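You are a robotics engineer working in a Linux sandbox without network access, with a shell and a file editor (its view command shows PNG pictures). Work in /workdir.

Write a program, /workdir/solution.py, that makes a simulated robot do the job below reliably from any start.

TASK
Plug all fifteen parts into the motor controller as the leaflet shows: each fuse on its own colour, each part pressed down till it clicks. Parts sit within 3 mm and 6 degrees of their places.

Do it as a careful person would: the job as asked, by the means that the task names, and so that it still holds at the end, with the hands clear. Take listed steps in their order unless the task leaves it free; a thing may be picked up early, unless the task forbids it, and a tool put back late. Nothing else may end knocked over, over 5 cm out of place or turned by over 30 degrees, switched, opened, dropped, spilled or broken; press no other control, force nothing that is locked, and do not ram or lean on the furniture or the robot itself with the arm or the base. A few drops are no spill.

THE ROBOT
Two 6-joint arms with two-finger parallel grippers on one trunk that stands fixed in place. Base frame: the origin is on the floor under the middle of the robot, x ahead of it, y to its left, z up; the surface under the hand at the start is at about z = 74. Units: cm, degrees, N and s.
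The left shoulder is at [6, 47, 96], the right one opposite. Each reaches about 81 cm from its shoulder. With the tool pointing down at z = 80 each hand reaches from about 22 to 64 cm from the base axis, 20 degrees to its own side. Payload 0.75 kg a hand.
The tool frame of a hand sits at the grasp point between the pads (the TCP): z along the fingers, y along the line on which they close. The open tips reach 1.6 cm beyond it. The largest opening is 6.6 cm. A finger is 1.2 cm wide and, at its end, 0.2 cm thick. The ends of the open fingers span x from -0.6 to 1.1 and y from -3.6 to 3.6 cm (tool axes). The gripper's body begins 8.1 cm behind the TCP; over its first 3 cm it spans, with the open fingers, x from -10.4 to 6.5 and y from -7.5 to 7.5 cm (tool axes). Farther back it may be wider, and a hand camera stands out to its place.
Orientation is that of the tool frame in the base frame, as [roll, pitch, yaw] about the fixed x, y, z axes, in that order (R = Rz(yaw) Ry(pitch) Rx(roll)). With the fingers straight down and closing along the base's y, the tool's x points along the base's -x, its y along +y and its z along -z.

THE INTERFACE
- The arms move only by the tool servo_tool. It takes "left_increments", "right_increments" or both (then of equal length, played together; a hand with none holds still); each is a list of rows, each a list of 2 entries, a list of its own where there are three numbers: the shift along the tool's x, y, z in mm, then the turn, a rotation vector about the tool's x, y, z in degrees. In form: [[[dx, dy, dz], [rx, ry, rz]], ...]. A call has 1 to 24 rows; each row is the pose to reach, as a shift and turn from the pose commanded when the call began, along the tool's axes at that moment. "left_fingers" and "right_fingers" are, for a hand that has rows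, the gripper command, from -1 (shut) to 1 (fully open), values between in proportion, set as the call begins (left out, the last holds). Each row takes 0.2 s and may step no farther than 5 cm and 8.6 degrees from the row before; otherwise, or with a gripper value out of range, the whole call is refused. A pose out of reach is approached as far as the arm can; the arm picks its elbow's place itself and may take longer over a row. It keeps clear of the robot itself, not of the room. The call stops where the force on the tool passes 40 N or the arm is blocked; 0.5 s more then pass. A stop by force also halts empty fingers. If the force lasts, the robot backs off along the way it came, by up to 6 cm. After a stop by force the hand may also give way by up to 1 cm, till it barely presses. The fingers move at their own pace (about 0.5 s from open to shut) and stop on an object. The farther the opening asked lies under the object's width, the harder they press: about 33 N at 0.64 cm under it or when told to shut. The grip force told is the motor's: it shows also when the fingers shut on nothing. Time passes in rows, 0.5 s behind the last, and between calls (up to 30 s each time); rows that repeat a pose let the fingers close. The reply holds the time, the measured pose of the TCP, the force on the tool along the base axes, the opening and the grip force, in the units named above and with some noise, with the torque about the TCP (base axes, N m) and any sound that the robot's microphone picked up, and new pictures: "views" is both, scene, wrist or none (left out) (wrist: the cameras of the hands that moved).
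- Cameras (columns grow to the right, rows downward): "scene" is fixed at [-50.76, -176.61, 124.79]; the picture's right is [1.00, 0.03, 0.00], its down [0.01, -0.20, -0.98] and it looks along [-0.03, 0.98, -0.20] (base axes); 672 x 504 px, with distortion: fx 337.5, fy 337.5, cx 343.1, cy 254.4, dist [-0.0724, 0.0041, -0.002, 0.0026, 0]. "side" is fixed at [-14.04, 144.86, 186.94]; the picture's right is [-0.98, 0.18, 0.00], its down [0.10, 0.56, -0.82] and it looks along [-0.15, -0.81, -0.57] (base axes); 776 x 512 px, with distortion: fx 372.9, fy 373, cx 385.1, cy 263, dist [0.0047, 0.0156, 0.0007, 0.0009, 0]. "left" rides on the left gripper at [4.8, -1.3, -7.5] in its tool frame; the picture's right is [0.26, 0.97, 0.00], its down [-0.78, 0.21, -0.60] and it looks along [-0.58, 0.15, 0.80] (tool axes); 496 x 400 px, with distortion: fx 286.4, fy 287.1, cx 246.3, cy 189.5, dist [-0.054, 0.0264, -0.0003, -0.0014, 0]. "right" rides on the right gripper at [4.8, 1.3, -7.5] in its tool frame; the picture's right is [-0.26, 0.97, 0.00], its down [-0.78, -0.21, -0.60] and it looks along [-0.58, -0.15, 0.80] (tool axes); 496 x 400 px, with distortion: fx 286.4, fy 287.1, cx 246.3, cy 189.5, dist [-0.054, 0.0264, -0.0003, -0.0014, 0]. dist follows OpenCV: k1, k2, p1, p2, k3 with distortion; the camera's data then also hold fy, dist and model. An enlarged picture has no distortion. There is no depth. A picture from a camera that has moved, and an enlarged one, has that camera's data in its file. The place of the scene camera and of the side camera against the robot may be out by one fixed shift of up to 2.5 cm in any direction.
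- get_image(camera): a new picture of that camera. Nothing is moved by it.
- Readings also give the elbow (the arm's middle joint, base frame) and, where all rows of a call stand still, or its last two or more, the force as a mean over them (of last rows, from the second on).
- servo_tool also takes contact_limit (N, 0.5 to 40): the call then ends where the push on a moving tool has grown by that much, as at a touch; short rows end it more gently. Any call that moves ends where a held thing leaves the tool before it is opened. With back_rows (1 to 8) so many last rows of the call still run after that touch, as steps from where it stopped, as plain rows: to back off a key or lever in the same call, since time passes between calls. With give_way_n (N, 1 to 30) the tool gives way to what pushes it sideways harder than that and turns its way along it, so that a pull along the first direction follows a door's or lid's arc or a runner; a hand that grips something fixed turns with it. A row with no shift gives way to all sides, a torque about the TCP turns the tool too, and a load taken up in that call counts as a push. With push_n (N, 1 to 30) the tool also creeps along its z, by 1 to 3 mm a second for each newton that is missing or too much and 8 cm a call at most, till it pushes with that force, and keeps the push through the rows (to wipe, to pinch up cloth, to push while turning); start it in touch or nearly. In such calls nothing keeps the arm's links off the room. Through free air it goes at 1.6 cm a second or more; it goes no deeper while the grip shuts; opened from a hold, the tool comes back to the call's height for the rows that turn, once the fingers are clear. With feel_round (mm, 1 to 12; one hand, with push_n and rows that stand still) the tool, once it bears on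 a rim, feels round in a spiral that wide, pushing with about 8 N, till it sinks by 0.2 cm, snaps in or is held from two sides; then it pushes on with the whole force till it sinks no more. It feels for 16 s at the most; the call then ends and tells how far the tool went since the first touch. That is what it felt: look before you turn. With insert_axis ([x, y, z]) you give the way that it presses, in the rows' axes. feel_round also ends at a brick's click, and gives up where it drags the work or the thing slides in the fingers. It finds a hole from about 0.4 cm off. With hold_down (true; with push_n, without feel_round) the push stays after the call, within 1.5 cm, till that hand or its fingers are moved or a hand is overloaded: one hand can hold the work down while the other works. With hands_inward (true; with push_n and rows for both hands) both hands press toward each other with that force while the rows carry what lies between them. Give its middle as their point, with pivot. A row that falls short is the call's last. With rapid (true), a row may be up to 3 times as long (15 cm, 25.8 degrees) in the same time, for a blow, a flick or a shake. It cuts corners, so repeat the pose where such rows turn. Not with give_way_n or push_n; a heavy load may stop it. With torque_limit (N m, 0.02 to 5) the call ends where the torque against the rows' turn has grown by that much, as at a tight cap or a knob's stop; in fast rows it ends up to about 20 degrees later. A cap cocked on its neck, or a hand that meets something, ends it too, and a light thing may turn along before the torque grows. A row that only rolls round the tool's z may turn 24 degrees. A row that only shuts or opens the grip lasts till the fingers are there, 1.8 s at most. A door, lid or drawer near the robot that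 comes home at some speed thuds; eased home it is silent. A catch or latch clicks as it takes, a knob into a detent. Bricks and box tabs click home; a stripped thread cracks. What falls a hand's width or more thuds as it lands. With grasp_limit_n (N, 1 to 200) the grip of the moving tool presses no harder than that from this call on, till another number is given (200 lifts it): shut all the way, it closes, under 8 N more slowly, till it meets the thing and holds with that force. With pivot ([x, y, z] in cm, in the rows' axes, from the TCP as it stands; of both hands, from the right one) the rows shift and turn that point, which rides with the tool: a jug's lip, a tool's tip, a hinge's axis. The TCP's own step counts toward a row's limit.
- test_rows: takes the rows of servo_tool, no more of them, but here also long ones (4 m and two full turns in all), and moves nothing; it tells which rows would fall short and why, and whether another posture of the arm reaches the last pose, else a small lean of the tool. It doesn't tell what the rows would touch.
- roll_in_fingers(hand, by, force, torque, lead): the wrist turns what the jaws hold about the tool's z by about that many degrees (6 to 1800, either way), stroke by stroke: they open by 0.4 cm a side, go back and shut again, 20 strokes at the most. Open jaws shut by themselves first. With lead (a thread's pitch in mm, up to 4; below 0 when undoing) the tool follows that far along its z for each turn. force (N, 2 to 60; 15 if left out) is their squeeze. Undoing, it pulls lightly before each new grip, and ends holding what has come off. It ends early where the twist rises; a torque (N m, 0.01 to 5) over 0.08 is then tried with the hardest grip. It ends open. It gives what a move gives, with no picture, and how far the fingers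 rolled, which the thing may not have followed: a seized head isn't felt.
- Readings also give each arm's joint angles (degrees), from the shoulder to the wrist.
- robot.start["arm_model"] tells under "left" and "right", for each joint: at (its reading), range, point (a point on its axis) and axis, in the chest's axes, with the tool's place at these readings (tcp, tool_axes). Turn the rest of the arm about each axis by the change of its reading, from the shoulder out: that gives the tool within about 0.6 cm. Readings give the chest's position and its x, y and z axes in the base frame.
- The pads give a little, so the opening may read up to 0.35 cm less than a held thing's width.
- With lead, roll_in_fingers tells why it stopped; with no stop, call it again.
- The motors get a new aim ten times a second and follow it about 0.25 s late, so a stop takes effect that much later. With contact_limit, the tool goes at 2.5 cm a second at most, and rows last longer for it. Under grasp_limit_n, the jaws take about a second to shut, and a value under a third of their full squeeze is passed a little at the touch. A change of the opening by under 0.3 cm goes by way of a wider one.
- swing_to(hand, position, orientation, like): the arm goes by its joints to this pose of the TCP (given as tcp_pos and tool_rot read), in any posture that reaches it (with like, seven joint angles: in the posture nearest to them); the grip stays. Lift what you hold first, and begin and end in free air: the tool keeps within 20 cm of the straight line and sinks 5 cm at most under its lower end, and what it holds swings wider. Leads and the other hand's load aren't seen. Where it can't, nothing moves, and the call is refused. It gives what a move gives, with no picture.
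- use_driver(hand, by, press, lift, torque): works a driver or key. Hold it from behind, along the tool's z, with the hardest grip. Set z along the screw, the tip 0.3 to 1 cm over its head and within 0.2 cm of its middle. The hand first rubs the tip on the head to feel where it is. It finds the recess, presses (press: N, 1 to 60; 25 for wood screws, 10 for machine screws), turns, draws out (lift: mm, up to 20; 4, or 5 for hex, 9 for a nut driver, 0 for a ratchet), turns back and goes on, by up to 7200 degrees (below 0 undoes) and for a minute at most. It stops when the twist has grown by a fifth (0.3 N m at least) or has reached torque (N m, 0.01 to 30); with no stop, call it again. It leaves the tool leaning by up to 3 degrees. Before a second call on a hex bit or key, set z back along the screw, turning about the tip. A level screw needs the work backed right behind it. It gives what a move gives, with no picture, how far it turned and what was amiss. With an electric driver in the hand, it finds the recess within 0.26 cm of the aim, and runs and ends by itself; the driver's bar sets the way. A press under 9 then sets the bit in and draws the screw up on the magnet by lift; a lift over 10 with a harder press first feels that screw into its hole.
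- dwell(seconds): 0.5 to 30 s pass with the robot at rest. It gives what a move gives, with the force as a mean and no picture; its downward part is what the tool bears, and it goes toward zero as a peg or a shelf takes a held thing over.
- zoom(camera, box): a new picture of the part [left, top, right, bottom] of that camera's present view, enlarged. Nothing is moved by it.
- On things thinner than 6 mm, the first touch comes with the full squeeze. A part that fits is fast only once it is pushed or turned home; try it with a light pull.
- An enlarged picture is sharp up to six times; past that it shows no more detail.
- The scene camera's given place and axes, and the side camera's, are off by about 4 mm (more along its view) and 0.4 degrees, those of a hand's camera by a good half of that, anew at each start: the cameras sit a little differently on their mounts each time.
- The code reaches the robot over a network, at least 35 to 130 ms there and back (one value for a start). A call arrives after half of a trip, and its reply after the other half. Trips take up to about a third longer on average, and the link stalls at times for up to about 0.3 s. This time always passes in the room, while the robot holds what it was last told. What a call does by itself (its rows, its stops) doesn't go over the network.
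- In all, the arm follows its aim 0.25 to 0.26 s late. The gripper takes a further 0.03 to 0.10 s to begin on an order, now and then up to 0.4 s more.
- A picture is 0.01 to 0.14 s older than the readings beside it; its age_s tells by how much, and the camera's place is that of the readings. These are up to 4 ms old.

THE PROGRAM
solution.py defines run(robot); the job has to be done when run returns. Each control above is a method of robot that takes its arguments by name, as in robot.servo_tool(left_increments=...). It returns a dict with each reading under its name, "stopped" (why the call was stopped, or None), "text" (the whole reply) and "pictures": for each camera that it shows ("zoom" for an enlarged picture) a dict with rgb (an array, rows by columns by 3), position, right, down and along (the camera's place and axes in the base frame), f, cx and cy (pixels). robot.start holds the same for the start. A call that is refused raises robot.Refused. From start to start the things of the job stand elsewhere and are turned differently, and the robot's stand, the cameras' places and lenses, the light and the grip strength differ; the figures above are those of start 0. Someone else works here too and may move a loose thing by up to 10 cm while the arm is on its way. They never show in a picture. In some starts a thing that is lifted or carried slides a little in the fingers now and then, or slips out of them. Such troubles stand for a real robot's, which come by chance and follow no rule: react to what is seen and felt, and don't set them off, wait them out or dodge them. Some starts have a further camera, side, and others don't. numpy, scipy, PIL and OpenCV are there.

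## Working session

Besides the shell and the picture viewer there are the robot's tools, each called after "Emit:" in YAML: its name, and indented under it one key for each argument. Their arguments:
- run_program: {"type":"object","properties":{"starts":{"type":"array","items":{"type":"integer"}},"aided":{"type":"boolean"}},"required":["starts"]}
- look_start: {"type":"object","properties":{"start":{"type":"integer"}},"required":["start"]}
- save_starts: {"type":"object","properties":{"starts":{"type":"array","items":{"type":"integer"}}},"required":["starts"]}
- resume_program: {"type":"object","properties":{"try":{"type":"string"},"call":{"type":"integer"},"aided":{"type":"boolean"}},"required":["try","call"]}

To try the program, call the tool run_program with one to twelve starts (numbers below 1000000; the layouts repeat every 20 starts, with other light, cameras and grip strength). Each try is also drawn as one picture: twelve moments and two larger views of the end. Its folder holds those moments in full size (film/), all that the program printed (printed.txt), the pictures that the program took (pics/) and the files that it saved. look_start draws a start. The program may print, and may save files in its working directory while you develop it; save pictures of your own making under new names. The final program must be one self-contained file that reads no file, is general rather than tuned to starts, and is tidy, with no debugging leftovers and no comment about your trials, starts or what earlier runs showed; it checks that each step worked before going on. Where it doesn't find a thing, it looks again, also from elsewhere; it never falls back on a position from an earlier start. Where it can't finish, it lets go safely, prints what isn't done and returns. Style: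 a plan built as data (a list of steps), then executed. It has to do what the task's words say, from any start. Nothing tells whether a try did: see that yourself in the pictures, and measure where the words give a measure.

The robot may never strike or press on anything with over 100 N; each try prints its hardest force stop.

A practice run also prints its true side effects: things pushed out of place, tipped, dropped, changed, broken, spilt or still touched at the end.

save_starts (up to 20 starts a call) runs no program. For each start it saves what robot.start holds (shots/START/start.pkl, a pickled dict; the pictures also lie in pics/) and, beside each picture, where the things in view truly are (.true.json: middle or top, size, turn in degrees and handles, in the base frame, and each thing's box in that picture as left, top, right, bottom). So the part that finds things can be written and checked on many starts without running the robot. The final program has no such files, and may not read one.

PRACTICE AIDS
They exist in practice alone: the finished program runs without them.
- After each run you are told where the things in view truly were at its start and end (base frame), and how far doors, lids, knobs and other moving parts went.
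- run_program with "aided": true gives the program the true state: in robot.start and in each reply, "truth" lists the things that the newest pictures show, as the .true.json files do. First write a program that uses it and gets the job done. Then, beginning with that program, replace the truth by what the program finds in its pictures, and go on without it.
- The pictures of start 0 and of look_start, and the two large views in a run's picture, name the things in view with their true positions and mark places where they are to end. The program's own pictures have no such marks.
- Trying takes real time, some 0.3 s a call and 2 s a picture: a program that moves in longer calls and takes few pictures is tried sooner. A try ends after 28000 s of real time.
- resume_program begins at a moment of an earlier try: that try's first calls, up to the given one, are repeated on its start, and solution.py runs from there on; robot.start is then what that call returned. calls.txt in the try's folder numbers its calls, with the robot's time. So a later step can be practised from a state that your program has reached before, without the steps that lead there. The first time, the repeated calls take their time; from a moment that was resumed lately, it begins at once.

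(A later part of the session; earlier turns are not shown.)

```bash
cd /workdir && cat src/c_vision.py
```

```text
# ---------------------------------------------------------------------------
# Vision: draw the model as a camera would see it, and fit its edges to the picture
# ---------------------------------------------------------------------------

NEAR = 0.8
SWEEP_FROM = 26
UNLIKE = 12.0
SHEEN, USUAL_SURROUNDINGS = 0.2, np.array([115, 100, 82])


def tones(rgb):
    """Colours, scaled so that light and shade count for little."""
    logs = np.log(np.asarray(rgb, np.float32) + 20)
    brightness = logs.mean(-1, keepdims=True)
    return (logs - brightness) / 0.13 + brightness / 0.55


def unlikeness(tones_a, tones_b):
    return np.minimum(np.sum((tones_a - tones_b) ** 2, -1), UNLIKE)


class View:
    """An undistorted picture, the pose of its camera, and the items that were in the hands at the time."""

    def __init__(self, picture, camera):
        self.smooth = cv2.GaussianBlur(picture["rgb"].astype(np.float32), (0, 0), 0.8)
        self.height, self.width = self.smooth.shape[:2]
        self.f = picture["f"]
        self.centre = np.array([picture["cx"], picture["cy"]])
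        self.camera = camera
        self.foreground = []

    def around(self, point, radius):
        """The part of the view that shows a ball; None if its middle is out of sight."""
        local = apply(inverse(self.camera), point)
        if local[2] < NEAR or not self.inside(self.pixels(local)):
            return None
        half = radius * self.f / local[2] + 12
        left, top = np.maximum(self.pixels(local) - half, 0).astype(int)
        right, bottom = (self.pixels(local) + half).astype(int)
        part = copy(self)
        part.smooth, part.centre = self.smooth[top:bottom, left:right], self.centre - [left, top]
        part.height, part.width = part.smooth.shape[:2]
        return part

    def shrunk(self, factor):
        small = copy(self)
        small.smooth = cv2.resize(self.smooth, None, fx=factor, fy=factor, interpolation=cv2.INTER_AREA)
        small.f, small.centre = self.f * factor, (self.centre + 0.5) * factor - 0.5
        small.height, small.width = small.smooth.shape[:2]
        return small

    def pixels(self, local):
        return local[..., :2] / local[..., 2:] * self.f + self.centre

    def project(self, points):
        return self.pixels(apply(inverse(self.camera), points))

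    def on_level(self, pixels, z):
        """Where the rays through these pixels meet the level plane at z."""
        flat = (np.asarray(pixels, float) - self.centre) / self.f
        rays = np.concatenate([flat, np.ones_like(flat[..., :1])], -1) @ self.camera[:3, :3].T
        return self.camera[:3, 3] + rays * (z - self.camera[2, 3]) / np.minimum(rays[..., 2:], -1e-6)

    def inside(self, pixels, margin=0):
        return np.all((pixels >= margin) & (pixels <= [self.width - 1 - margin, self.height - 1 - margin]), -1)


def clipped(corners):
    """The part of a polygon that lies in front of the camera."""
    result = []
    for a, b in zip(corners, np.roll(corners, -1, 0)):
        if a[2] >= NEAR:
            result.append(a)
        if (a[2] >= NEAR) != (b[2] >= NEAR):
            result.append(a + (b - a) * (NEAR - a[2]) / (b[2] - a[2]))
    return np.array(result)


class Drawing:
    """Which face of which item shows at each pixel of a view. An item is (shape, pose)."""

    def __init__(self, view, items):
        self.view, self.items = view, items
        self.face = np.full((view.height, view.width), -1, np.int32)
        self.nearness = np.zeros(self.face.shape, np.float32)
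        self.offsets = np.r_[0, np.cumsum([len(shape.colours) for shape, _ in items])]
        self.colours = np.vstack([shape.colours for shape, _ in items] + [[np.nan] * 3])
        self.planes = np.zeros((len(self.colours), 3))
        self.columns = ((np.arange(view.width) - view.centre[0]) / view.f).astype(np.float32)
        self.rows = ((np.arange(view.height) - view.centre[1]) / view.f).astype(np.float32)[:, None]
        for (shape, frame), offset in zip(items, self.offsets):
            self._draw(shape, inverse(view.camera) @ frame, offset)
        self.gain = self._gain()
        self.sheen = SHEEN * (view.smooth[::6, ::6].mean((0, 1)) - USUAL_SURROUNDINGS * self.gain)
        self.colours = self.lit(self.colours)

    def _draw(self, shape, local, offset):
        view, first = self.view, shape.first
        points = apply(local, shape.points)
        normals = shape.normals @ local[:3, :3].T
        distance = np.sum(normals * points[first[:-1]], 1)
        pixels = view.pixels(np.c_[points[:, :2], np.maximum(points[:, 2], 1e-3)])
        cut = np.minimum.reduceat(points[:, 2], first[:-1]) < NEAR
        ahead = np.maximum.reduceat(points[:, 2], first[:-1]) > NEAR
        within = np.all((np.maximum.reduceat(pixels, first[:-1]) >= 0)
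                        & (np.minimum.reduceat(pixels, first[:-1]) < [view.width, view.height]), 1)
        for face in np.flatnonzero((distance < -1e-3) & ahead & (within | cut)):
            span = slice(first[face], first[face + 1])
            outline = view.pixels(clipped(points[span])) if cut[face] else pixels[span]
            left, top = np.maximum(np.floor(outline.min(0)), 0).astype(int)
            right, bottom = np.minimum(np.ceil(outline.max(0)) + 1, [view.width, view.height]).astype(int)
            if left >= right or top >= bottom:
                continue
            mask = np.zeros((bottom - top, right - left), np.uint8)
            cv2.fillPoly(mask, [np.round((outline - [left, top]) * 16).astype(np.int32)], 1, shift=4)
            plane = self.planes[offset + face] = normals[face] / distance[face]
            a, b, c = plane.astype(np.float32)
            nearness = a * self.columns[left:right] + (b * self.rows[top:bottom] + c)
            nearness = np.minimum(nearness, np.float32(1 / max(points[span, 2].min(), NEAR)))
            shows = (nearness > self.nearness[top:bottom, left:right]) & mask.view(bool)
            np.copyto(self.nearness[top:bottom, left:right], nearness, where=shows)
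            np.copyto(self.face[top:bottom, left:right], offset + face, where=shows)

    def _gain(self):
        """The picture's brightness and colour cast against the model's colours."""
        drawn = self.colours[self.face[::6, ::6]].reshape(-1, 3)
        usable = drawn.sum(1) > 150
        if usable.sum() < 20:
            return np.ones(3)
        return np.median(self.view.smooth[::6, ::6].reshape(-1, 3)[usable] / drawn[usable], 0)

    def lit(self, colours):
        """Colours in this picture's light, with the sheen of the surroundings on them."""
        return np.clip(colours * self.gain + self.sheen, 0, 255)

    def mask(self, item):
        """The pixels that lie well inside an item's outline."""
        shows = (self.face >= self.offsets[item]) & (self.face < self.offsets[item + 1])
        return cv2.erode(shows.astype(np.uint8), np.ones((3, 3))) > 0

    def misfit(self):
        """How unlike the picture each pixel is; not a number where the model gives no colour."""
        return unlikeness(tones(self.view.smooth), tones(cv2.GaussianBlur(self.colours[self.face], (5, 5), 1.4)))

    def face_at(self, pixels):
        at = np.round(pixels).astype(int)
        return self.face[at[:, 1], at[:, 0]]

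    def edge_points(self, item, spacing):
        """Points on the item's visible edges: places, normals in the picture, colour steps."""
        view, (shape, frame), offset = self.view, self.items[item], self.offsets[item]
        points = apply(inverse(view.camera) @ frame, shape.points)
        edges = np.flatnonzero(self.planes[offset + shape.face_of].any(1))
        start, end = points[edges], points[shape.next[edges]]
        ahead = np.maximum(start[:, 2], end[:, 2]) > NEAR + 0.1
        edges, start, end = edges[ahead], start[ahead], end[ahead]
        for near, far in ((start, end), (end, start)):
            cut = near[:, 2] < NEAR
            near[cut] += (far[cut] - near[cut]) * (NEAR - near[cut, 2:]) / (far[cut, 2:] - near[cut, 2:])
        along = view.pixels(end) - view.pixels(start)
        counts = (length(along) / spacing).astype(int)
        edge = np.repeat(np.arange(len(edges)), counts)
        share = ((np.arange(len(edge)) - np.repeat(np.cumsum(counts) - counts, counts) + 1) / (counts[edge] + 1))
        share = share * start[edge, 2] / (share * start[edge, 2] + (1 - share) * end[edge, 2])
        local = start[edge] + (end[edge] - start[edge]) * share[:, None]
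        keep = view.inside(view.pixels(local), 6)
        edge, local = edge[keep], local[keep]
        pixels = view.pixels(local)
        normals = along[edge][:, ::-1] * [-1, 1] / length(along[edge])[:, None]
        own = offset + shape.face_of[edges[edge]]
        other = self.face_at(pixels + 1.6 * normals)
        behind = np.sum(self.planes[other] * local, 1)
        steps = tones(self.colours[other]) - tones(self.colours[own])
        keep = (self.face_at(pixels - 1.6 * normals) == own) & (behind < 1.0001) & (length(steps) > 0.6)
        return apply(view.camera, local[keep]), normals[keep], steps[keep]


class Edges:
    """Edge points of the model, each with the likeliest matching edges in the picture."""

    def __init__(self, drawing, movers, reach, spacing):
        view = self.view = drawing.view
        found = [drawing.edge_points(item, spacing) for item in movers]
        self.points, self.normals, steps = (np.vstack(part) for part in zip(*found))
        self.pixels = view.project(self.points)
        self.offsets = self.scores = np.zeros((len(self.points), 1))
        self.weights = np.minimum(length(steps) / 2.5, 1)
        if len(self.points):
            (self._sweep if reach >= SWEEP_FROM else self._search)(steps, reach)

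    def _sweep(self, steps, reach):
        """Shift all points together over the picture, and take the shift at which most of them meet edges."""
        small = tones(cv2.GaussianBlur(self.view.smooth, (0, 0), 2.0)[::2, ::2])
        slopes = np.concatenate(np.gradient(small, axis=(1, 0)), -1)
        half = reach // 2
        slopes = np.pad(slopes / (length(slopes)[..., None] + 0.2), ((half, half), (half, half), (0, 0)))
        patterns = (self.normals[:, :, None] * unit(steps)[:, None]).reshape(-1, 6) * self.weights[:, None]
        some = slice(None, None, len(patterns) // 400 + 1)
        total = sum(np.maximum(slopes[row:row + 2 * half + 1, column:column + 2 * half + 1] @ pattern, 0) ** 2
                    for (column, row), pattern in zip(np.round(self.pixels[some] / 2).astype(int),
                                                      patterns[some].astype(np.float32)))
        shifts = np.stack(np.meshgrid(*[np.arange(-half, half + 1) * 2] * 2), -1)
        best = shifts.reshape(-1, 2)[np.argmax(total * (1 - 0.15 * length(shifts) / reach))]
        self.offsets = (self.normals @ best)[:, None]
        self.scores = np.ones_like(self.offsets)

    def _search(self, steps, reach):
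        """Look along each point's normal for steps of the expected colour."""
        offsets = np.arange(-reach - 3, reach + 4)
        lines = self.pixels[:, None] + self.normals[:, None] * offsets[:, None]
        sideways = self.normals[:, None, ::-1] * [1, -1]
        profile = tones(np.mean([cv2.remap(self.view.smooth, (lines + side * sideways).astype(np.float32), None,
                                           cv2.INTER_LINEAR, borderMode=cv2.BORDER_REPLICATE)
                                 for side in (-1.5, 0, 1.5)], 0))
        size = length(steps)[:, None]
        change = profile[:, 2:] - profile[:, :-2]
        slope = np.einsum("ntc,nc->nt", change, steps / size)
        before, at, after = slope[:, 1:-3], slope[:, 2:-2], slope[:, 3:-1]
        wide = profile[:, 5:-1] - profile[:, 1:-5]
        likeness = np.clip((before + after) / (length(wide) + 0.04), 0, 1) ** 4
        scores = np.clip((before + after - 0.15) / (0.5 * size), 0, 1) * likeness * ((at > before) & (at >= after))
        peaks = offsets[3:-3] + 0.5 * (after - before) / np.maximum(2 * at - before - after, 1e-3)
        best = np.argsort(-scores, 1)[:, :4]
        self.scores = np.take_along_axis(scores, best, 1)
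        self.offsets = np.where(self.scores > 0, np.take_along_axis(peaks, best, 1), 0)

    def match(self, motion, anchor, blur):
        """After a motion: each point's miss in pixels, its match, and its slope per twist at the anchor."""
        camera = self.view.camera
        points = apply(motion, self.points)
        local = apply(inverse(camera), points)
        misses = self.offsets - np.sum((self.view.pixels(local) - self.pixels) * self.normals, 1)[:, None]
        chances = self.scores * np.exp(-0.5 * (misses / blur) ** 2)
        total = chances.sum(1)
        inward = -np.sum(self.normals * local[:, :2], 1) / local[:, 2]
        slope = np.c_[self.normals, inward] * self.view.f / local[:, 2:] @ camera[:3, :3].T @ anchor[:3, :3]
        slope = np.c_[slope, np.cross(apply(inverse(anchor), points), slope)]
        return (chances * misses).sum(1) / (total + 1e-9), total / (total + 0.15) * 1.15, slope


@dataclass
class Fit:
    motion: np.ndarray
    score: float
    points: int
    information: np.ndarray


def align(scenes, movers, anchor, freedom, reaches=(10, 4), spacing=5):
    """Find the rigid motion that lays some items' edges on those in the pictures.

    scenes: (view, items) pairs; movers: the items that move; freedom: covariance of the
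    motion in the anchor's frame; reaches: how many pixels are searched, pass by pass.
    """
    prior = np.linalg.inv(freedom)
    twist, score, count, information = np.zeros(6), 0.0, 0, prior
    motion = np.eye(4)
    for reach in reaches:
        undo = inverse(motion)
        sets = [Edges(Drawing(view, [(shape, motion @ frame if i in movers else frame)
                                     for i, (shape, frame) in enumerate(items)]), movers, reach, spacing)
                for view, items in scenes]
        weights = np.concatenate([edges.weights for edges in sets])
        count = len(weights)
        if count < 8:
            return Fit(np.eye(4), 0.0, count, prior)
        sharpest = 20.0 if reach >= SWEEP_FROM else 1.0
        for blur in np.r_[np.geomspace(reach * 0.6, sharpest, 4 + int(reach / sharpest) // 2), sharpest, sharpest]:
            matches = [edges.match(motion @ undo, anchor @ shift(*twist[:3]), blur) for edges in sets]
            misses, match, slope = (np.concatenate(part) for part in zip(*matches))
            weighted = slope.T * (match * weights / blur ** 2)
            information = weighted @ slope + prior
            step = np.linalg.solve(information, weighted @ misses - prior @ twist)
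            twist = to_twist(moved(from_twist(twist), step))
            motion = anchor @ from_twist(twist) @ inverse(anchor)
        score = float(np.minimum(match, 1) @ weights / weights.sum())
    return Fit(motion, score, count, information)
```

```bash
cd /workdir && cat src/d_hand.py
```

```text
# ---------------------------------------------------------------------------
# The arms
# ---------------------------------------------------------------------------

DOWN = pose(np.diag([-1.0, 1.0, -1.0]))
FULL_OPENING = 6.6
MOST_ROWS, ROW_SECONDS = 24, 0.2
STRAIGHTEST_ELBOW = 22 * DEG

# How the soft joints trail their aims. A joint's lever is how far the tool rises per radian.
SAG_PER_LEVER = np.array([0, 2.13, 1.37, 2.2, 0.76, 0]) * DEG / 100
DEAD_BAND = np.array([0.15, 0.23, 0, 0.19, 0.21, 0.2]) * DEG
DEAD_BAND_PER_LEVER = np.array([0, 1.16, 1.37, 0, 0, 0]) * DEG / 100
GIVE_PER_TORQUE = np.array([0.25, 0.235, 0.147, 0.59, 0.59, 1]) * DEG / 100


class Trouble(Exception):
    """A step did not work."""


def pointing(yaw, tilt):
    """The tool's attitude, leaning from straight down toward the direction yaw."""
    return turn("z", yaw) @ turn("y", -tilt) @ DOWN


def between(start, end, share):
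    return moved(start, difference(end, start) * share)


def shares(start, end, cm, degrees):
    """Where to divide the way between two poses, so that no step is longer than this."""
    way = difference(end, start)
    count = int(max(length(way[:3]) / cm, length(way[3:]) / (degrees * DEG))) + 1
    return np.arange(1, count + 1) / count


def subdivided(first, poses, cm, degrees):
    return [between(start, end, share) for start, end in zip([first] + poses, poses)
            for share in shares(start, end, cm, degrees)]


class Link:
    """The robot, its newest readings, and the count of clicks that it has heard."""

    def __init__(self, robot):
        self.robot, self.readings, self.clicks = robot, dict(robot.start), 0

    def call(self, name, **arguments):
        try:
            reply = getattr(self.robot, name)(**arguments)
        except self.robot.Refused as refusal:
            raise Trouble(f"{name} was refused: {refusal}") from refusal
        self.readings.update(reply)
        self.clicks += any(sound in str(reply.get("heard")) for sound in ("snap", "click"))
        return reply


class Chain:
    """The six joints of an arm, as the motors read them. At zero readings the arm points straight up."""

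    def __init__(self, start, side):
        model = start["arm_model"][side]
        chest = shift(*start["chest position"])
        self.used = [i for i, (low, high) in enumerate(model["range"]) if high > low]
        self.range = np.radians(model["range"])[self.used]
        self.range[2, 0] = STRAIGHTEST_ELBOW
        self.points = apply(chest, model["point"])[self.used]
        self.axes = unit(np.array(model["axis"])[self.used])
        self.tool = chest @ shift(*model["tcp"])
        tool, axes, self.points = self._joints(-np.radians(model["at"])[self.used])
        self.tool, self.axes = shift(*tool[:3, 3]), np.round(axes)
        self.shoulder, elbow, wrist = self.points[[1, 2, 4]]
        self.upper, self.fore, self.hand = length([elbow - self.shoulder, wrist - elbow, tool[:3, 3] - wrist])
        self.crook = np.arcsin((elbow - self.shoulder)[0] / self.upper)

    def _joints(self, angles):
        frame, axes, points = np.eye(4), [], []
        for axis, point, angle in zip(self.axes, self.points, angles):
            axes.append(frame[:3, :3] @ axis)
            points.append(apply(frame, point))
            rotation = turn_matrix(axis * angle)
            frame = frame @ pose(rotation, point - rotation @ point)
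        return frame @ self.tool, np.array(axes), np.array(points)

    def forward(self, angles):
        return self._joints(angles)[0]

    def slopes(self, angles):
        """The tool's twist for each joint's turn."""
        tool, axes, points = self._joints(angles)
        return np.c_[np.cross(axes, tool[:3, 3] - points), axes].T

    def backward(self, goal):
        """The joint angles for a pose, with the elbow up; stretched if the pose is too far."""
        wrist = apply(goal, [0, 0, -self.hand]) - self.shoulder
        bend = np.arccos(np.clip((wrist @ wrist - self.upper ** 2 - self.fore ** 2) / (2 * self.upper * self.fore), -1, 1))
        lean = np.arctan2(length(wrist[:2]), wrist[2]) - np.arctan2(np.sin(bend), self.upper / self.fore + np.cos(bend))
        bearing = np.arctan2(wrist[1], wrist[0])
        rest = turn("y", -(lean + bend) / DEG) @ turn("z", -bearing / DEG) @ goal
        return self.axes.sum(1) * [bearing, lean - self.crook, bend + self.crook, np.arctan2(rest[1, 2], rest[0, 2]),
                                   np.arccos(np.clip(rest[2, 2], -1, 1)), np.arctan2(rest[2, 1], -rest[2, 0])]


class Calibration:
    """A Kalman filter for where the tool truly is, in the board's frame, at given joint angles.

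    Its state: the joints' offsets and gains, the place of the arm's foot, and a rest that holds locally.
    """

    MIDDLE = np.array([0, 0.8, 1.1, 0, 0.7, 0])
    REST = spread(0.12, 0.3)

    def __init__(self, chain, board):
        self.chain, self.base = chain, inverse(board)
        self.state = np.zeros(24)
        self.covariance = np.diag(np.r_[(np.array([1, 1.5, 2, 3.5, 3.5, 3.5]) * DEG) ** 2, np.full(6, 0.012 ** 2),
                                        np.diag(spread((4, 4, 1), (0.4, 0.4, 6))), np.diag(self.REST)])
        self.last_seen = np.zeros(6)

    def tool(self, angles, state=None):
        offsets, gains, foot, rest = np.reshape(self.state if state is None else state, (4, 6))
        frame = self.chain.forward(angles + offsets + gains * (angles - self.MIDDLE))
        return from_twist(foot) @ self.base @ frame @ from_twist(rest)

    def angles(self, goal):
        """The readings at which the tool is at a goal."""
        offsets, gains, foot, rest = np.reshape(self.state, (4, 6))
        angles = self.chain.backward(inverse(from_twist(foot) @ self.base) @ goal @ inverse(from_twist(rest)))
        return (angles - offsets + gains * self.MIDDLE) / (1 + gains)

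    def _slopes(self, angles):
        undo = inverse(self.tool(angles))
        return np.array([to_twist(undo @ self.tool(angles, self.state + step)) for step in np.eye(24) * 1e-4]).T / 1e-4

    def predict(self, angles):
        """Let the local rest fade with the way gone. Gives the covariance of the tool's pose, in its axes."""
        keep = 0.9 * np.exp(-length(angles - self.last_seen) / 0.5)
        fading = np.r_[np.ones(18), np.full(6, keep)]
        self.state, self.last_seen = self.state * fading, angles
        self.covariance = self.covariance * np.outer(fading, fading)
        self.covariance[18:, 18:] += (1 - keep ** 2) * self.REST
        slopes = self._slopes(angles)
        return slopes @ self.covariance @ slopes.T

    def loosen(self, cm):
        """Allow for the kit having slid on the table."""
        self.covariance[12:18, 12:18] += spread((cm, cm, 0), (0, 0, 2 * cm))

    def reframe(self, change):
        foot = from_twist(self.state[12:18])
        self.base = inverse(foot) @ change @ foot @ self.base

    def update(self, angles, seen, covariance):
        slopes = self._slopes(angles)
        expected = slopes @ self.covariance @ slopes.T
        gain = self.covariance @ slopes.T @ np.linalg.inv(expected)
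        for _ in range(3):
            self.state = self.state + gain @ to_twist(inverse(self.tool(angles)) @ seen)
        self.covariance = self.covariance - gain @ (expected - covariance) @ gain.T


class Hand:
    """An arm with its gripper and camera. Its poses are in the board's frame."""

    def __init__(self, link, side):
        self.link, self.side = link, side
        self.sign = 1 if side == "left" else -1
        self.chain = Chain(link.robot.start, side)
        self.calibration = Calibration(self.chain, np.eye(4))
        self.lens = link.robot.start["pictures"][side]
        axes = Rotation.from_matrix(np.transpose([self.lens[key] for key in ("right", "down", "along")]))
        self.mount = inverse(self.read_pose()) @ pose(axes.as_matrix(), self.lens["position"])
        self.command = self.read_pose()
        self.part = self.in_hand = self.band = None

    def reading(self, name):
        return self.link.readings[f"{self.side}_{name}"]

    def read_pose(self):
        attitude = Rotation.from_euler("xyz", self.reading("tool_rot"), degrees=True)
        return pose(attitude.as_matrix(), self.reading("tcp_pos"))

    def angles(self):
        """The joint angles, refined by the tool's position, which reads finer."""
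        angles = np.radians(self.reading("joint angles"))[self.chain.used]
        miss = self.reading("tcp_pos") - self.chain.forward(angles)[:3, 3]
        return angles + np.linalg.pinv(self.chain.slopes(angles)[:3]) @ miss

    def tool(self):
        return self.calibration.tool(self.angles())

    def holds(self):
        return self.reading("opening") > 0.2

    def held(self):
        return self.tool() @ self.in_hand

    def fingers(self):
        opening, tool = self.reading("opening"), self.tool()
        return [(fingertips(opening), tool), (knuckles(opening), tool)]

    def reaches(self, tool):
        """Whether a pose lies within the joints' ranges, or no farther outside them than the present one."""
        low, high = self.chain.range.T
        angles, now = self.calibration.angles(tool), self.angles()
        return np.all((angles > np.minimum(low, now - 2 * DEG)) & (angles < np.maximum(high, now + 2 * DEG)))

    def strain(self, tool):
        """How awkward a pose is for the arm; infinite if it cannot work there."""
        _, shoulder, elbow, roll, wrist, twist = self.calibration.angles(tool) / DEG
        if shoulder > 68 or elbow < 30 or not 12 < wrist < 120 or abs(roll) > 130 or abs(twist) > 168:
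            return np.inf
        return sum(max(excess, 0) ** 2 for excess in ((shoulder - 54) / 6, (60 - elbow) / 11, (30 - wrist) / 10))

    def easiest(self, goals):
        """The first of some poses that is not awkward; failing that, the least awkward."""
        return min(goals, key=lambda goal: max(self.strain(goal), 2))

    def viewpoint(self, target, distance, azimuth, elevation):
        """The tool's pose at which the camera faces a point."""
        attitude = pointing(azimuth - self.sign * 14.5, 53 - elevation)
        return shift(*(target - apply(attitude @ self.mount, [0, 0, distance]))) @ attitude

    def picture(self, at=None, span=np.inf):
        """A view of the hand's camera, enlarged to show a span (cm) round a point."""
        camera = self.tool() @ self.mount
        size = np.array(self.lens["rgb"].shape[1::-1])
        middle = half = size / 2
        if at is not None:
            half = half * np.clip(span * self.lens["f"] / length(at - camera[:3, 3]) / size[0], 1 / 6, 1)
            middle = np.clip(View(self.lens, camera).project(at), half, size - half)
        box = [int(round(edge)) for edge in np.r_[middle - half, middle + half]]
        return View(self.link.call("zoom", camera=self.side, box=box)["pictures"]["zoom"], camera)

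    def synchronise(self):
        """In free air: make the commanded pose, from which all rows count, a known one."""
        goal = shift(z=1) @ self.read_pose()
        self.link.call("swing_to", hand=self.side, position=goal[:3, 3].tolist(), orientation=self.reading("tool_rot"))
        self.command = goal

    def outward(self, point):
        """The level direction from the shoulder to a point."""
        return unit((point - apply(self.calibration.base, self.chain.shoulder)) * [1, 1, 0])

    def _aim(self, angles, sides=0.0, force=(0, 0, 0)):
        """The command that brings the joints to these angles from these sides, and pushes with a force."""
        slopes = self.chain.slopes(angles)[:3]
        torques = (self.read_pose() @ inverse(self.tool()))[:3, :3] @ force @ slopes
        aim = (angles + slopes[2] * SAG_PER_LEVER + torques * GIVE_PER_TORQUE
               + sides * (DEAD_BAND + np.abs(slopes[2]) * DEAD_BAND_PER_LEVER))
        return self.chain.forward(np.clip(aim, *(self.chain.range + [0.6 * DEG, -0.6 * DEG]).T))

    def _send(self, aims, opening=None, **options):
        rows = subdivided(self.command, aims, 4.9, 8.4)
        if opening is not None:
            options[self.side + "_fingers"] = float(np.clip(2 * opening / FULL_OPENING - 1, -1, 1))
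        for first in range(0, len(rows), MOST_ROWS):
            batch = rows[first:first + MOST_ROWS]
            twists = [to_twist(inverse(self.command) @ row) for row in batch]
            options[self.side + "_increments"] = [[(t[:3] * 10).tolist(), (t[3:] / DEG).tolist()] for t in twists]
            reply = self.link.call("servo_tool", **options)
            if reply["stopped"] or "out of reach" in reply["text"]:
                self.command = self.read_pose()
                raise Trouble(reply["stopped"] or f"the {self.side} hand cannot reach there")
            self.command = batch[-1]

    def move(self, *goals, speed=16.0, opening=None, force=(0, 0, 0)):
        """Go through poses on straight lines (cm/s), taking up the joints' dead bands first."""
        if not all(self.reaches(goal) for goal in goals):
            raise Trouble(f"the {self.side} hand cannot reach there")
        aims, angles = [], self.angles()
        for goal, pace in zip(goals, np.broadcast_to(speed, len(goals))):
            start, end = angles, self.calibration.angles(goal)
            first, last = self.chain.forward(start), self.chain.forward(end)
            stages = shares(first, last, pace * ROW_SECONDS, 7)
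            for share in stages:
                attitude = self.chain.forward(start + share * (end - start))[:3, :3]
                ahead = self.chain.backward(pose(attitude, between(first, last, share)[:3, 3]))
                sides = np.clip((ahead - angles) * len(stages) / (0.1 * DEG), -1, 1)
                if share == stages[0]:
                    aims.append(self._aim(angles, sides))
                aims.append(self._aim(ahead, sides, force))
                angles = ahead
        self._send(aims, opening)

    def carry(self, *goals, **options):
        """Move the held part through poses."""
        self.move(*(goal @ inverse(self.in_hand) for goal in goals), **options)

    def slide(self, way, force, rows=3):
        """Go a short way while pushing with a force, the shoulder always ready to sink."""
        start = self.angles()
        change = self.calibration.angles(shift(*way) @ self.tool()) - start
        sides = np.clip(change / (0.1 * DEG), -1, 1)
        sides[1] = 1
        self._send([self._aim(start + change * row / rows, sides, force) for row in range(rows + 1)])

    def press(self, forces, **options):
        """Stay in place and bear down with one force (N) after another, changing gently."""
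        aims = [self._aim(self.angles(), force=-force * UP) for force in forces]
        self._send(subdivided(self.command, aims, 0.8, 8), **options)
```

```bash
cd /workdir && cat src/e_world.py src/f_grasps.py
```

```text
# ---------------------------------------------------------------------------
# What is known of the bench
# ---------------------------------------------------------------------------

BOARD_ABOVE_FLOOR = 76.4
ON_SURFACE = spread((0.4, 0.4, 0.02), (0.3, 0.3, 6))
FALLEN = spread(0.4, 12)
IN_FOAM = spread((0.4, 0.4, 0.02), (0.3, 0.3, 0.4))


@dataclass(eq=False)
class Part:
    """A part that has been seen. It has no pose while it is held, and a socket and a seat once it sticks in."""
    kind: Kind
    pose: np.ndarray
    strayed: bool = False
    socket: Socket = None
    seat: np.ndarray = None
    clicked: bool = False

    def sits(self, cm, degrees):
        way = difference(self.seat, self.pose)
        return length(way[:3]) < cm and length(way[3:]) < degrees * DEG

    def middle(self):
        return apply(self.pose, self.kind.middle)


@dataclass
class Sighting:
    """A part's pose as fitted to pictures: how well its edges match, and how ill its colours."""
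    pose: np.ndarray
    edges: float = 0.0
    misfit: float = UNLIKE

    @property
    def merit(self):
        return self.edges - self.misfit / UNLIKE


def rectangles(view, mask, z, size):
    """Poses of the level patches in a mask that may be rectangles of a size, the likeliest first."""
    mask = cv2.morphologyEx(mask.astype(np.uint8), cv2.MORPH_OPEN, np.ones((3, 3)))
    mask = cv2.morphologyEx(mask, cv2.MORPH_CLOSE, np.ones((5, 5)))
    found = []
    for outline in cv2.findContours(mask, cv2.RETR_EXTERNAL, cv2.CHAIN_APPROX_SIMPLE)[0]:
        middle, sides, angle = cv2.minAreaRect(view.on_level(outline[:, 0], z)[:, :2].astype(np.float32))
        for sides, yaw in ((sides, angle), (sides[::-1], angle + 90)):
            misfit = np.abs(np.divide(sides, size) - 1).max()
            if misfit < 0.3:
                found.append((misfit, shift(*middle) @ turn("z", (yaw + 90) % 180 - 90)))
    return [frame for _, frame in sorted(found, key=lambda entry: entry[0])]


def hues(view):
    """The shares of red, green and blue at each pixel."""
    rgb = view.smooth + 8
    return np.moveaxis(rgb / rgb.sum(-1, keepdims=True), -1, 0)


def find_mount(hand, view):
    """Correct the camera's place on the hand by the outline of the fingers."""
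    scene = hand.fingers() + [(BACKDROP, view.camera)]
    fit = align([(view, scene)], [0, 1], view.camera, spread(0.15, 0.1), (24, 14, 5), 4)
    if fit.score > 0.4:
        view.camera = inverse(fit.motion) @ view.camera
        hand.mount = inverse(hand.tool()) @ view.camera


def find_board(view, z, moving, fixed, freedom):
    """The board's pose at about a height, or None. Some items move with the board, and some are fixed."""
    red, green, blue = hues(view)
    trials = [(0.55, None)]
    for frame in rectangles(view, green > np.maximum(red, blue) + 0.06, z, BOARD_SIZE)[:2]:
        for yaw in (0, 180):
            board = frame @ shift(z=z) @ turn("z", yaw)
            scene = [(shape, board @ place) for shape, place in moving] + fixed
            fit = align([(view, scene)], range(len(moving)), board, freedom, (24, 12, 6, 3), 3)
            trials.append((fit.score, fit.motion @ board))
    return max(trials, key=lambda trial: trial[0])[1]


def first_calibration(hand, view):
    """Set up a hand's calibration from a view that was taken in the robot's frame. Tells whether the board shows."""
    board = find_board(view, BOARD_ABOVE_FLOOR, [(BOARD, np.eye(4)), (TRAY, np.eye(4))], hand.fingers(), spread(2, 4))
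    if board is not None:
        seen = inverse(board) @ hand.tool()
        hand.calibration = Calibration(hand.chain, shift(*board[:2, 3], BOARD_ABOVE_FLOOR) @ turn("z", heading(board)))
        hand.calibration.update(hand.angles(), seen, spread(0.7, 0.9))
    return board is not None


def attitudes(kind):
    """Rotations about 22 degrees apart that cover all the ways in which a part can lie."""
    ups = []
    for up in unit(np.array([np.subtract(corner, 2) for corner in np.ndindex(5, 5, 5) if corner != (2, 2, 2)])):
        if all(apply(turn("z", twin), up) @ other < 0.98 for other in ups for twin in kind.twins):
            ups.append(up)
    tips = [pose(Rotation.align_vectors([UP], [up])[0].as_matrix()) for up in ups]
    return [turn("z", yaw) @ tip for tip in tips for yaw in np.arange(0, 360, 22.5)]


class ColourMatch:
    """How much better than the known scene each of a part's colours explains each pixel of a view."""

    def __init__(self, bench, kind, view):
        self.bench, self.kind, self.view = bench, kind, view
        items = bench.items()
        drawing = Drawing(view, items + view.foreground)
        strange = np.nan_to_num(np.where(drawing.face < 0, 5, drawing.misfit()))
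        in_sight = drawing.face < drawing.offsets[len(items)]
        self.gains = {colour: (strange - unlikeness(tones(view.smooth), tones(drawing.lit(colour))))
                      .astype(np.float32) * in_sight for colour in {colour for _, colour in kind.faces if colour}}

    def spots(self):
        """The places of the patches that have the part's own colour, the clearest first."""
        view = self.view
        evidence = np.maximum(np.maximum(*(self.gains[colour] for colour in self.kind.colours)) - 2, 0)
        evidence = cv2.morphologyEx(evidence, cv2.MORPH_OPEN, np.ones((3, 3)))
        size = 0.5 * self.kind.radius * view.f / length(view.on_level(view.centre, 0) - view.camera[:3, 3])
        evidence = cv2.GaussianBlur(evidence, (0, 0), size) - 2 * cv2.GaussianBlur(evidence, (0, 0), 3 * size)
        rows, columns = np.nonzero((evidence == cv2.dilate(evidence, np.ones((9, 9)))) & (evidence > 0.05))
        pixels = np.c_[columns, rows][np.argsort(-evidence[rows, columns])]
        spots = view.on_level(pixels, self.bench.surface(view.on_level(pixels, 0))[:, None] + 0.5)
        return spots[view.inside(pixels, 3) & np.all(np.abs(spots[:, :2]) < [24, 36], 1)]

    def slide(self, guess):
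        """Shift a pose along the level to where its colours fit best. Gives the gain and the pose."""
        view, middle = self.view, apply(guess, self.kind.middle)
        faces = Drawing(view, [(self.kind.shape, guess)]).face
        left, top, width, height = cv2.boundingRect((faces >= 0).astype(np.uint8))
        if not width:
            return 0.0, guess
        faces = faces[top:top + height, left:left + width]
        colours = [colour for _, colour in self.kind.faces] + [None]
        total = sum(cv2.matchTemplate(gain, np.float32([each == colour for each in colours])[faces], cv2.TM_CCORR)
                    for colour, gain in self.gains.items())
        _, best, _, corner = cv2.minMaxLoc(total)
        return best, shift(*(view.on_level(view.project(middle) + corner - [left, top], middle[2]) - middle)) @ guess


class Bench:
    """The kit and its parts. The board can slide on the tray, so the hands go by one of them at a time."""

    def __init__(self, hands):
        self.hands, self.parts, self.last_places = hands, [], {}
        self.tray = np.eye(4)
        self.landmark, self.calibrations = None, {}

    def go_by(self, landmark):
        """Take the board or the tray as the frame of all poses. Each hand has a calibration for either."""
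        self.landmark = landmark
        for hand in self.hands:
            hand.calibration = self.calibrations.setdefault((hand, landmark), deepcopy(hand.calibration))

    def go_by_nearest(self, point):
        self.go_by(TRAY if np.any(np.abs(point[:2]) > [15, 14]) else BOARD)

    def follow_board(self, view):
        """Find the board afresh. If it has been moved, the frame of all poses goes along."""
        plugged = [(part.kind.shape, part.pose) for part in self.standing() if part.socket]
        board = find_board(view, 0, [(BOARD, np.eye(4))] + plugged, [(TRAY, self.tray)] + self.fingers(),
                           spread((2, 2, 0.2), (0.4, 0.4, 4)))
        if board is None or (length(board[:2, 3]) < 0.6 and abs(heading(board)) < 2):
            return
        change = inverse(shift(*board[:2, 3]) @ turn("z", heading(board)))
        self.tray = change @ self.tray
        for part in self.standing():
            if not part.socket:
                part.pose = change @ part.pose
        for calibration in self.calibrations.values():
            calibration.reframe(change)
            calibration.loosen(0.3)

    def missing(self):
        """The kinds of the parts whose places are not known, the largest first."""
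        kinds = [socket.kind for socket in SOCKETS.values()]
        for part in self.parts:
            kinds.remove(part.kind)
        return sorted(kinds, key=lambda kind: -kind.radius)

    def forget(self, part):
        """Have a loose part sought anew."""
        if not part.socket:
            self.last_places[part.kind] = part.middle() * [1, 1, 0]
            self.parts.remove(part)

    def standing(self, without=None):
        return [part for part in self.parts if part is not without and part.pose is not None]

    def items(self, without=None):
        return [(BOARD, np.eye(4)), (TRAY, self.tray)] + [(part.kind.shape, part.pose) for part in self.standing(without)]

    def fingers(self):
        return [item for hand in self.hands for item in hand.fingers()]

    def surface(self, points):
        """The height of the board, a pad, the mat or the table under points."""
        height = np.full(np.shape(points)[:-1], TABLE_Z)
        for (x, y, *size), z in [(MAT, MAT_Z)] + [(pad, PAD_Z) for pad in PADS]:
            height[np.all(np.abs(apply(inverse(self.tray), points)[..., :2] - [x, y]) < np.divide(size, 2), -1)] = z
        height[np.all(np.abs(np.asarray(points)[..., :2]) < np.divide(BOARD_SIZE, 2), -1)] = 0
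        return height

    def resting(self, kind, spot, attitude):
        """The pose of a part that lies in some attitude with its middle over a spot."""
        z = self.surface(spot) - apply(attitude, kind.shape.points)[:, 2].min()
        return shift(*(spot - apply(attitude, kind.middle))[:2], z) @ attitude

    def free_spot(self, part):
        """A level and free place beside the board, as near as may be to the middle of its front."""
        spots = [np.array([x, y, 0.0]) for x in range(-11, -21, -1) for y in range(-8, 9, 2)]
        for spot in sorted(spots, key=length):
            is_level = np.ptp(self.surface(level(circle(*spot[:2], 5), 0))) == 0
            if is_level and all(length(other.middle() - spot) > 4.5 for other in self.standing(part)):
                return spot
        raise Trouble("there is no room beside the board")

    def gaps(self, points, without=None):
        """How far points are from the sockets, from the parts and from what lies under them."""
        gaps = points[:, 2] - self.surface(points)
        for shape, frame in [(socket.shape, np.eye(4)) for socket in SOCKETS.values()] + self.items(without)[2:]:
            local = apply(inverse(frame), points)
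            gaps = np.minimum(gaps, np.maximum(shape.low - local, local - shape.high).max(1) - 0.1)
        return gaps

    def register(self, hand, view, reach=50):
        """Find from a view where the hand is, and teach its calibration. Tells whether the view fits."""
        angles = hand.angles()
        freedom = hand.calibration.predict(angles)
        tool = hand.tool()
        view.camera = tool @ hand.mount
        scene = self.items() + self.fingers() + [(each.part.kind.shape, each.held()) for each in self.hands if each.part]
        movers = [i for i, shape in enumerate((BOARD, TRAY)) if self.landmark in (None, shape)]
        fit = align([(view, scene)], movers, tool, freedom, (reach, 12, 4))
        if fit.score > 0.45:
            hand.calibration.update(angles, inverse(fit.motion) @ tool, np.linalg.inv(fit.information))
            view.camera = hand.tool() @ hand.mount
        view.foreground = self.fingers()
        return fit.score > 0.45 or fit.points < 60

    def sight(self, kind, guess, views, freedom, without=None, axes=None, reaches=(10, 4)):
        """Fit a part's pose to views, from a guess."""
        middle = apply(guess, kind.middle)
        crops = [view.around(middle, kind.radius + 1) for view in views]
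        others = self.items(without)
        scenes = [(crop, [(kind.shape, guess)] + others + crop.foreground) for crop in crops if crop]
        if not scenes:
            return Sighting(guess)
        fit = align(scenes, [0], pose(axes, middle), freedom, reaches, 3)
        found = fit.motion @ guess
        if kind is KNOB:
            found = found @ turn("z", -heading(inverse(guess) @ found))
        drawings = [Drawing(crop, [(kind.shape, found)] + items[1:]) for crop, items in scenes]
        misfits = np.concatenate([drawing.misfit()[drawing.mask(0)] for drawing in drawings])
        misfits = misfits[~np.isnan(misfits)]
        return Sighting(found, fit.score, misfits.mean()) if len(misfits) > 25 else Sighting(guess)

    def find(self, kind, views, anyhow=False):
        """The best sighting of a part that is not yet known: as packed in the foam, or lying anyhow."""
        best = Sighting(None)
        for view in views:
            for spot in ColourMatch(self, kind, view).spots()[:3]:
                crop = view.around(spot, 2 * kind.radius)
                match = ColourMatch(self, kind, crop.shrunk(min(90 / max(crop.width, crop.height), 1)))
                trials = []
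                if self.surface(spot) == PAD_Z:
                    packed = pose(self.tray[:3, :3], (*spot[:2], PAD_Z - kind.in_foam))
                    trials.append((match.slide(packed)[1], IN_FOAM))
                if anyhow:
                    guesses = [match.slide(self.resting(kind, spot, attitude)) for attitude in attitudes(kind)]
                    trials += [(guess, FALLEN) for _, guess in sorted(guesses, key=lambda entry: -entry[0])[:12]]
                for guess, freedom in trials:
                    best = max(best, self.sight(kind, guess, views, freedom), key=lambda each: each.merit)
                if best.merit > 0.4:
                    return best
        return best


# ---------------------------------------------------------------------------
# Grasps
# ---------------------------------------------------------------------------

TIP_Z, TIP_X = 1.6, (-0.11, 0.89)
FINGER_ROOM, TIP_GAP = 1.6, 0.2
STEEPEST = 57
DETOUR, DEAD_END = 8, 100


def hand_points(opening):
    """Points on the hand's outside, in the tool frame, and the gap that each has to keep."""
    fingers = [(x, side * (opening / 2 + y), TIP_Z - 6 * s) for s in np.linspace(0, 1, 13) for side in (1, -1)
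               for x in np.linspace(TIP_X[0] - 2.1 * s, TIP_X[1] + 1.5 * s, 4) for y in (0.55 * s, 0.15 + 2.5 * s)]
    camera = [(x, y, z) for x, z in ((2.9, -4.8), (5.8, -6.8)) for y in np.linspace(-3, 3, 7)]
    body = [(x, y, -8.1) for x in np.linspace(-10.4, 6.5, 12) for y in np.linspace(-7.5, 7.5, 13)]
    points = np.array(fingers + camera + body)
    return points, np.minimum(0.1 * (TIP_Z - points[:, 2]), 0.6) - 0.05


class Grasp:
    """A way for a hand to hold a part: at a band, across a direction, with the tool leaning from the part's top."""

    def __init__(self, hand, kind, band, yaw, tilt):
        self.hand, self.kind, self.band, self.yaw, self.tilt = hand, kind, band, yaw, tilt
        self.tool = shift(z=np.mean(band)) @ pointing(yaw, tilt) @ shift(-np.mean(TIP_X), 0, -1)

    @property
    def points(self):
        """The part's corners within the band."""
        points = self.kind.shape.points
        return points[np.abs(points[:, 2] - np.mean(self.band)) < np.ptp(self.band) / 2 + 0.01]

    @property
    def width(self):
        return np.ptp(self.points @ self.tool[:3, 1])

    def cost(self, place):
        """How awkward this grasp is with the part at a place; infinite if it is impossible."""
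        tool = place @ self.tool
        lean = np.arccos(np.clip(-tool[2, 2], -1, 1)) / DEG
        if lean > STEEPEST or abs(tool[2, 1]) > 0.6:
            return np.inf
        unusual = 3 * (self.kind is not KNOB) * abs(np.sin(self.yaw * DEG)) + 3 * self.kind.bands.index(self.band)
        return (((lean - 25) / 18) ** 2 + 20 * tool[2, 1] ** 2 + 2 * (tool[2, 0] > 0) + unusual
                + max(self.hand.strain(tool), self.hand.strain(shift(z=3) @ tool)))

    def _ledges(self, attitude):
        """Points on what stands out beyond the band, in the tool's axes."""
        shape = self.kind.shape
        points = apply(inverse(attitude), np.linspace(shape.points, shape.points[shape.next], 5).reshape(-1, 3))
        return np.unique(np.round(points[np.abs(points[:, 1]) > self.width / 2 + 0.15] * [1, 0, 1], 1), axis=0)

    def fit(self, bench, places, plugging):
        """Slide the fingers to where they hold most of the part. Tells whether they hold enough of it."""
        is_flat = self.yaw % 90 == 0 and self.kind is not KNOB
        half = is_flat * np.ptp(self.points @ turn("z", self.yaw)[:3, 0]) / 2
        along, up = (grid.ravel() for grid in np.meshgrid(np.linspace(-1, 1, 21), np.linspace(*self.band, 7)))
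        attitude = pointing(self.yaw, self.tilt)
        contacts = apply(inverse(attitude) @ turn("z", self.yaw), np.c_[along * half, 0 * along, up])
        steps = np.arange(-1.5, 1.51, 0.05)
        slides = np.stack(np.meshgrid(steps, [0], steps), -1).reshape(-1, 3) + (inverse(attitude) @ self.tool)[:3, 3]
        x, _, z = np.moveaxis(contacts - slides[:, None], -1, 0)
        within = np.minimum(0.55 - np.abs(x - np.mean(TIP_X)), np.minimum(z, TIP_Z - z))
        overlap = np.clip(0.5 + within / 0.3, 0, 1) @ (1 - 0.3 * along ** 2) / len(along)
        x, _, z = np.moveaxis(self._ledges(attitude) - slides[:, None], -1, 0)
        overlap[np.any((z < TIP_Z + 0.2) & (np.abs(x - np.mean(TIP_X)) < 0.65 + 0.3 * (TIP_Z - z)), 1)] = 0
        floors = [(place, bench.surface(apply(place, self.kind.middle)) + TIP_GAP) for place in places]
        if plugging:
            floors.append((np.eye(4), max(self.kind.floor, self.band[0] * (self.yaw % 180 == 90))))
        for frame, floor in floors:
            for corner in TIP_X:
                overlap[apply(frame @ attitude, slides + [corner, 0, TIP_Z])[:, 2] < floor - 0.02] = 0
        self.tool = attitude @ shift(*slides[np.argmax(overlap)])
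        return overlap.max() > 0.1 and (self.band == self.kind.bands[0] or not plugging)

    def clear(self, bench, part, place, slack=0.0):
        points, needs = hand_points(self.width + FINGER_ROOM)
        return np.all(bench.gaps(apply(place @ self.tool, points), part) > needs - slack)

    def works(self, bench, part, start, goal, plugging):
        return (self.fit(bench, [start] if plugging else [start, goal], plugging)
                and self.clear(bench, part, start) and self.clear(bench, part, goal))


class Hold(Grasp):
    """The grasp that a hand has on its part now."""

    def __init__(self, hand):
        super().__init__(hand, hand.part.kind, hand.band, 0, 0)
        self.tool = inverse(hand.in_hand)

    def is_square(self):
        """Whether the fingers lie on the part as they should for plugging it in."""
        nearest = max(abs(self.tool[:3, 1] @ turn("z", hold)[:3, 1]) for hold in self.kind.holds)
        return nearest > np.cos(9 * DEG) and self.band == self.kind.bands[0]

    def works(self, bench, part, start, goal, plugging):
        return self.clear(bench, part, goal, 0.4) and (self.is_square() or not plugging)


@dataclass
class Move:
    """A grasp, and the place to which it takes a part."""
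    cost: float = np.inf
    grasp: Grasp = None
    place: np.ndarray = None
    plugging: bool = False


def cheapest(moves):
    return min(moves, key=lambda move: move.cost)


def grasps_at(hands, kind, place):
    """The grasps that are possible with the part at a place, each with its cost."""
    ways = [(hold + flip, tilt) for hold in kind.holds for flip in (0, 180) for tilt in range(-175, 181, 5)]
    grasps = [Grasp(hand, kind, band, *way) for way in ways if (place @ pointing(*way))[2, 2] < -np.cos(STEEPEST * DEG)
              for hand in hands for band in kind.bands]
    costs = [grasp.cost(place) for grasp in grasps]
    return [(cost, grasp) for cost, grasp in zip(costs, grasps) if cost < np.inf]


def best_move(bench, part, start, options, goal, plugging):
    """Of the grasps at a start, the best that also works at a goal."""
    moves = [Move(cost + grasp.cost(goal), copy(grasp), goal, plugging) for cost, grasp in options]
    for move in sorted(moves, key=lambda move: move.cost):
        if move.cost < np.inf and move.grasp.works(bench, part, start, goal, plugging):
            return move
    return Move()


def plugging_move(bench, part, start, options, socket):
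    """A part goes in the way round that it was packed, unless that is no longer known."""
    twins = (0, 180) if part.strayed and 180 in part.kind.twins else (0,)
    return cheapest(best_move(bench, part, start, options, socket.seat @ turn("z", twin), True) for twin in twins)


def parking_move(bench, part, options, socket):
    """The best way to put a part down for a new grasp; failing that, to get it nearer to upright."""
    kind, spot, moves = part.kind, bench.free_spot(part), []
    for attitude in kind.rests:
        for yaw in range(0, 360, 30):
            place = bench.resting(kind, spot, turn("z", yaw) @ attitude)
            move = best_move(bench, part, part.pose, options, place, False)
            if move.grasp:
                onward = plugging_move(bench, part, place, grasps_at(bench.hands, kind, place), socket)
                move.cost += DETOUR + min(onward.cost, DEAD_END * (2 - attitude[2, 2]))
            moves.append(move)
        if cheapest(moves).cost < DEAD_END:
            break
    return cheapest(moves)


def next_move(bench, part, options, socket, may_plug=True):
    """How to take a part, and where to: its socket, or a spot from which it can get there better."""
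    move = plugging_move(bench, part, part.pose, options, socket) if may_plug else Move()
    if move.cost > DETOUR:
        move = cheapest([move, parking_move(bench, part, options, socket)])
    if not move.grasp:
        raise Trouble(f"there is no way to move the {part.kind.name}")
    return move
```

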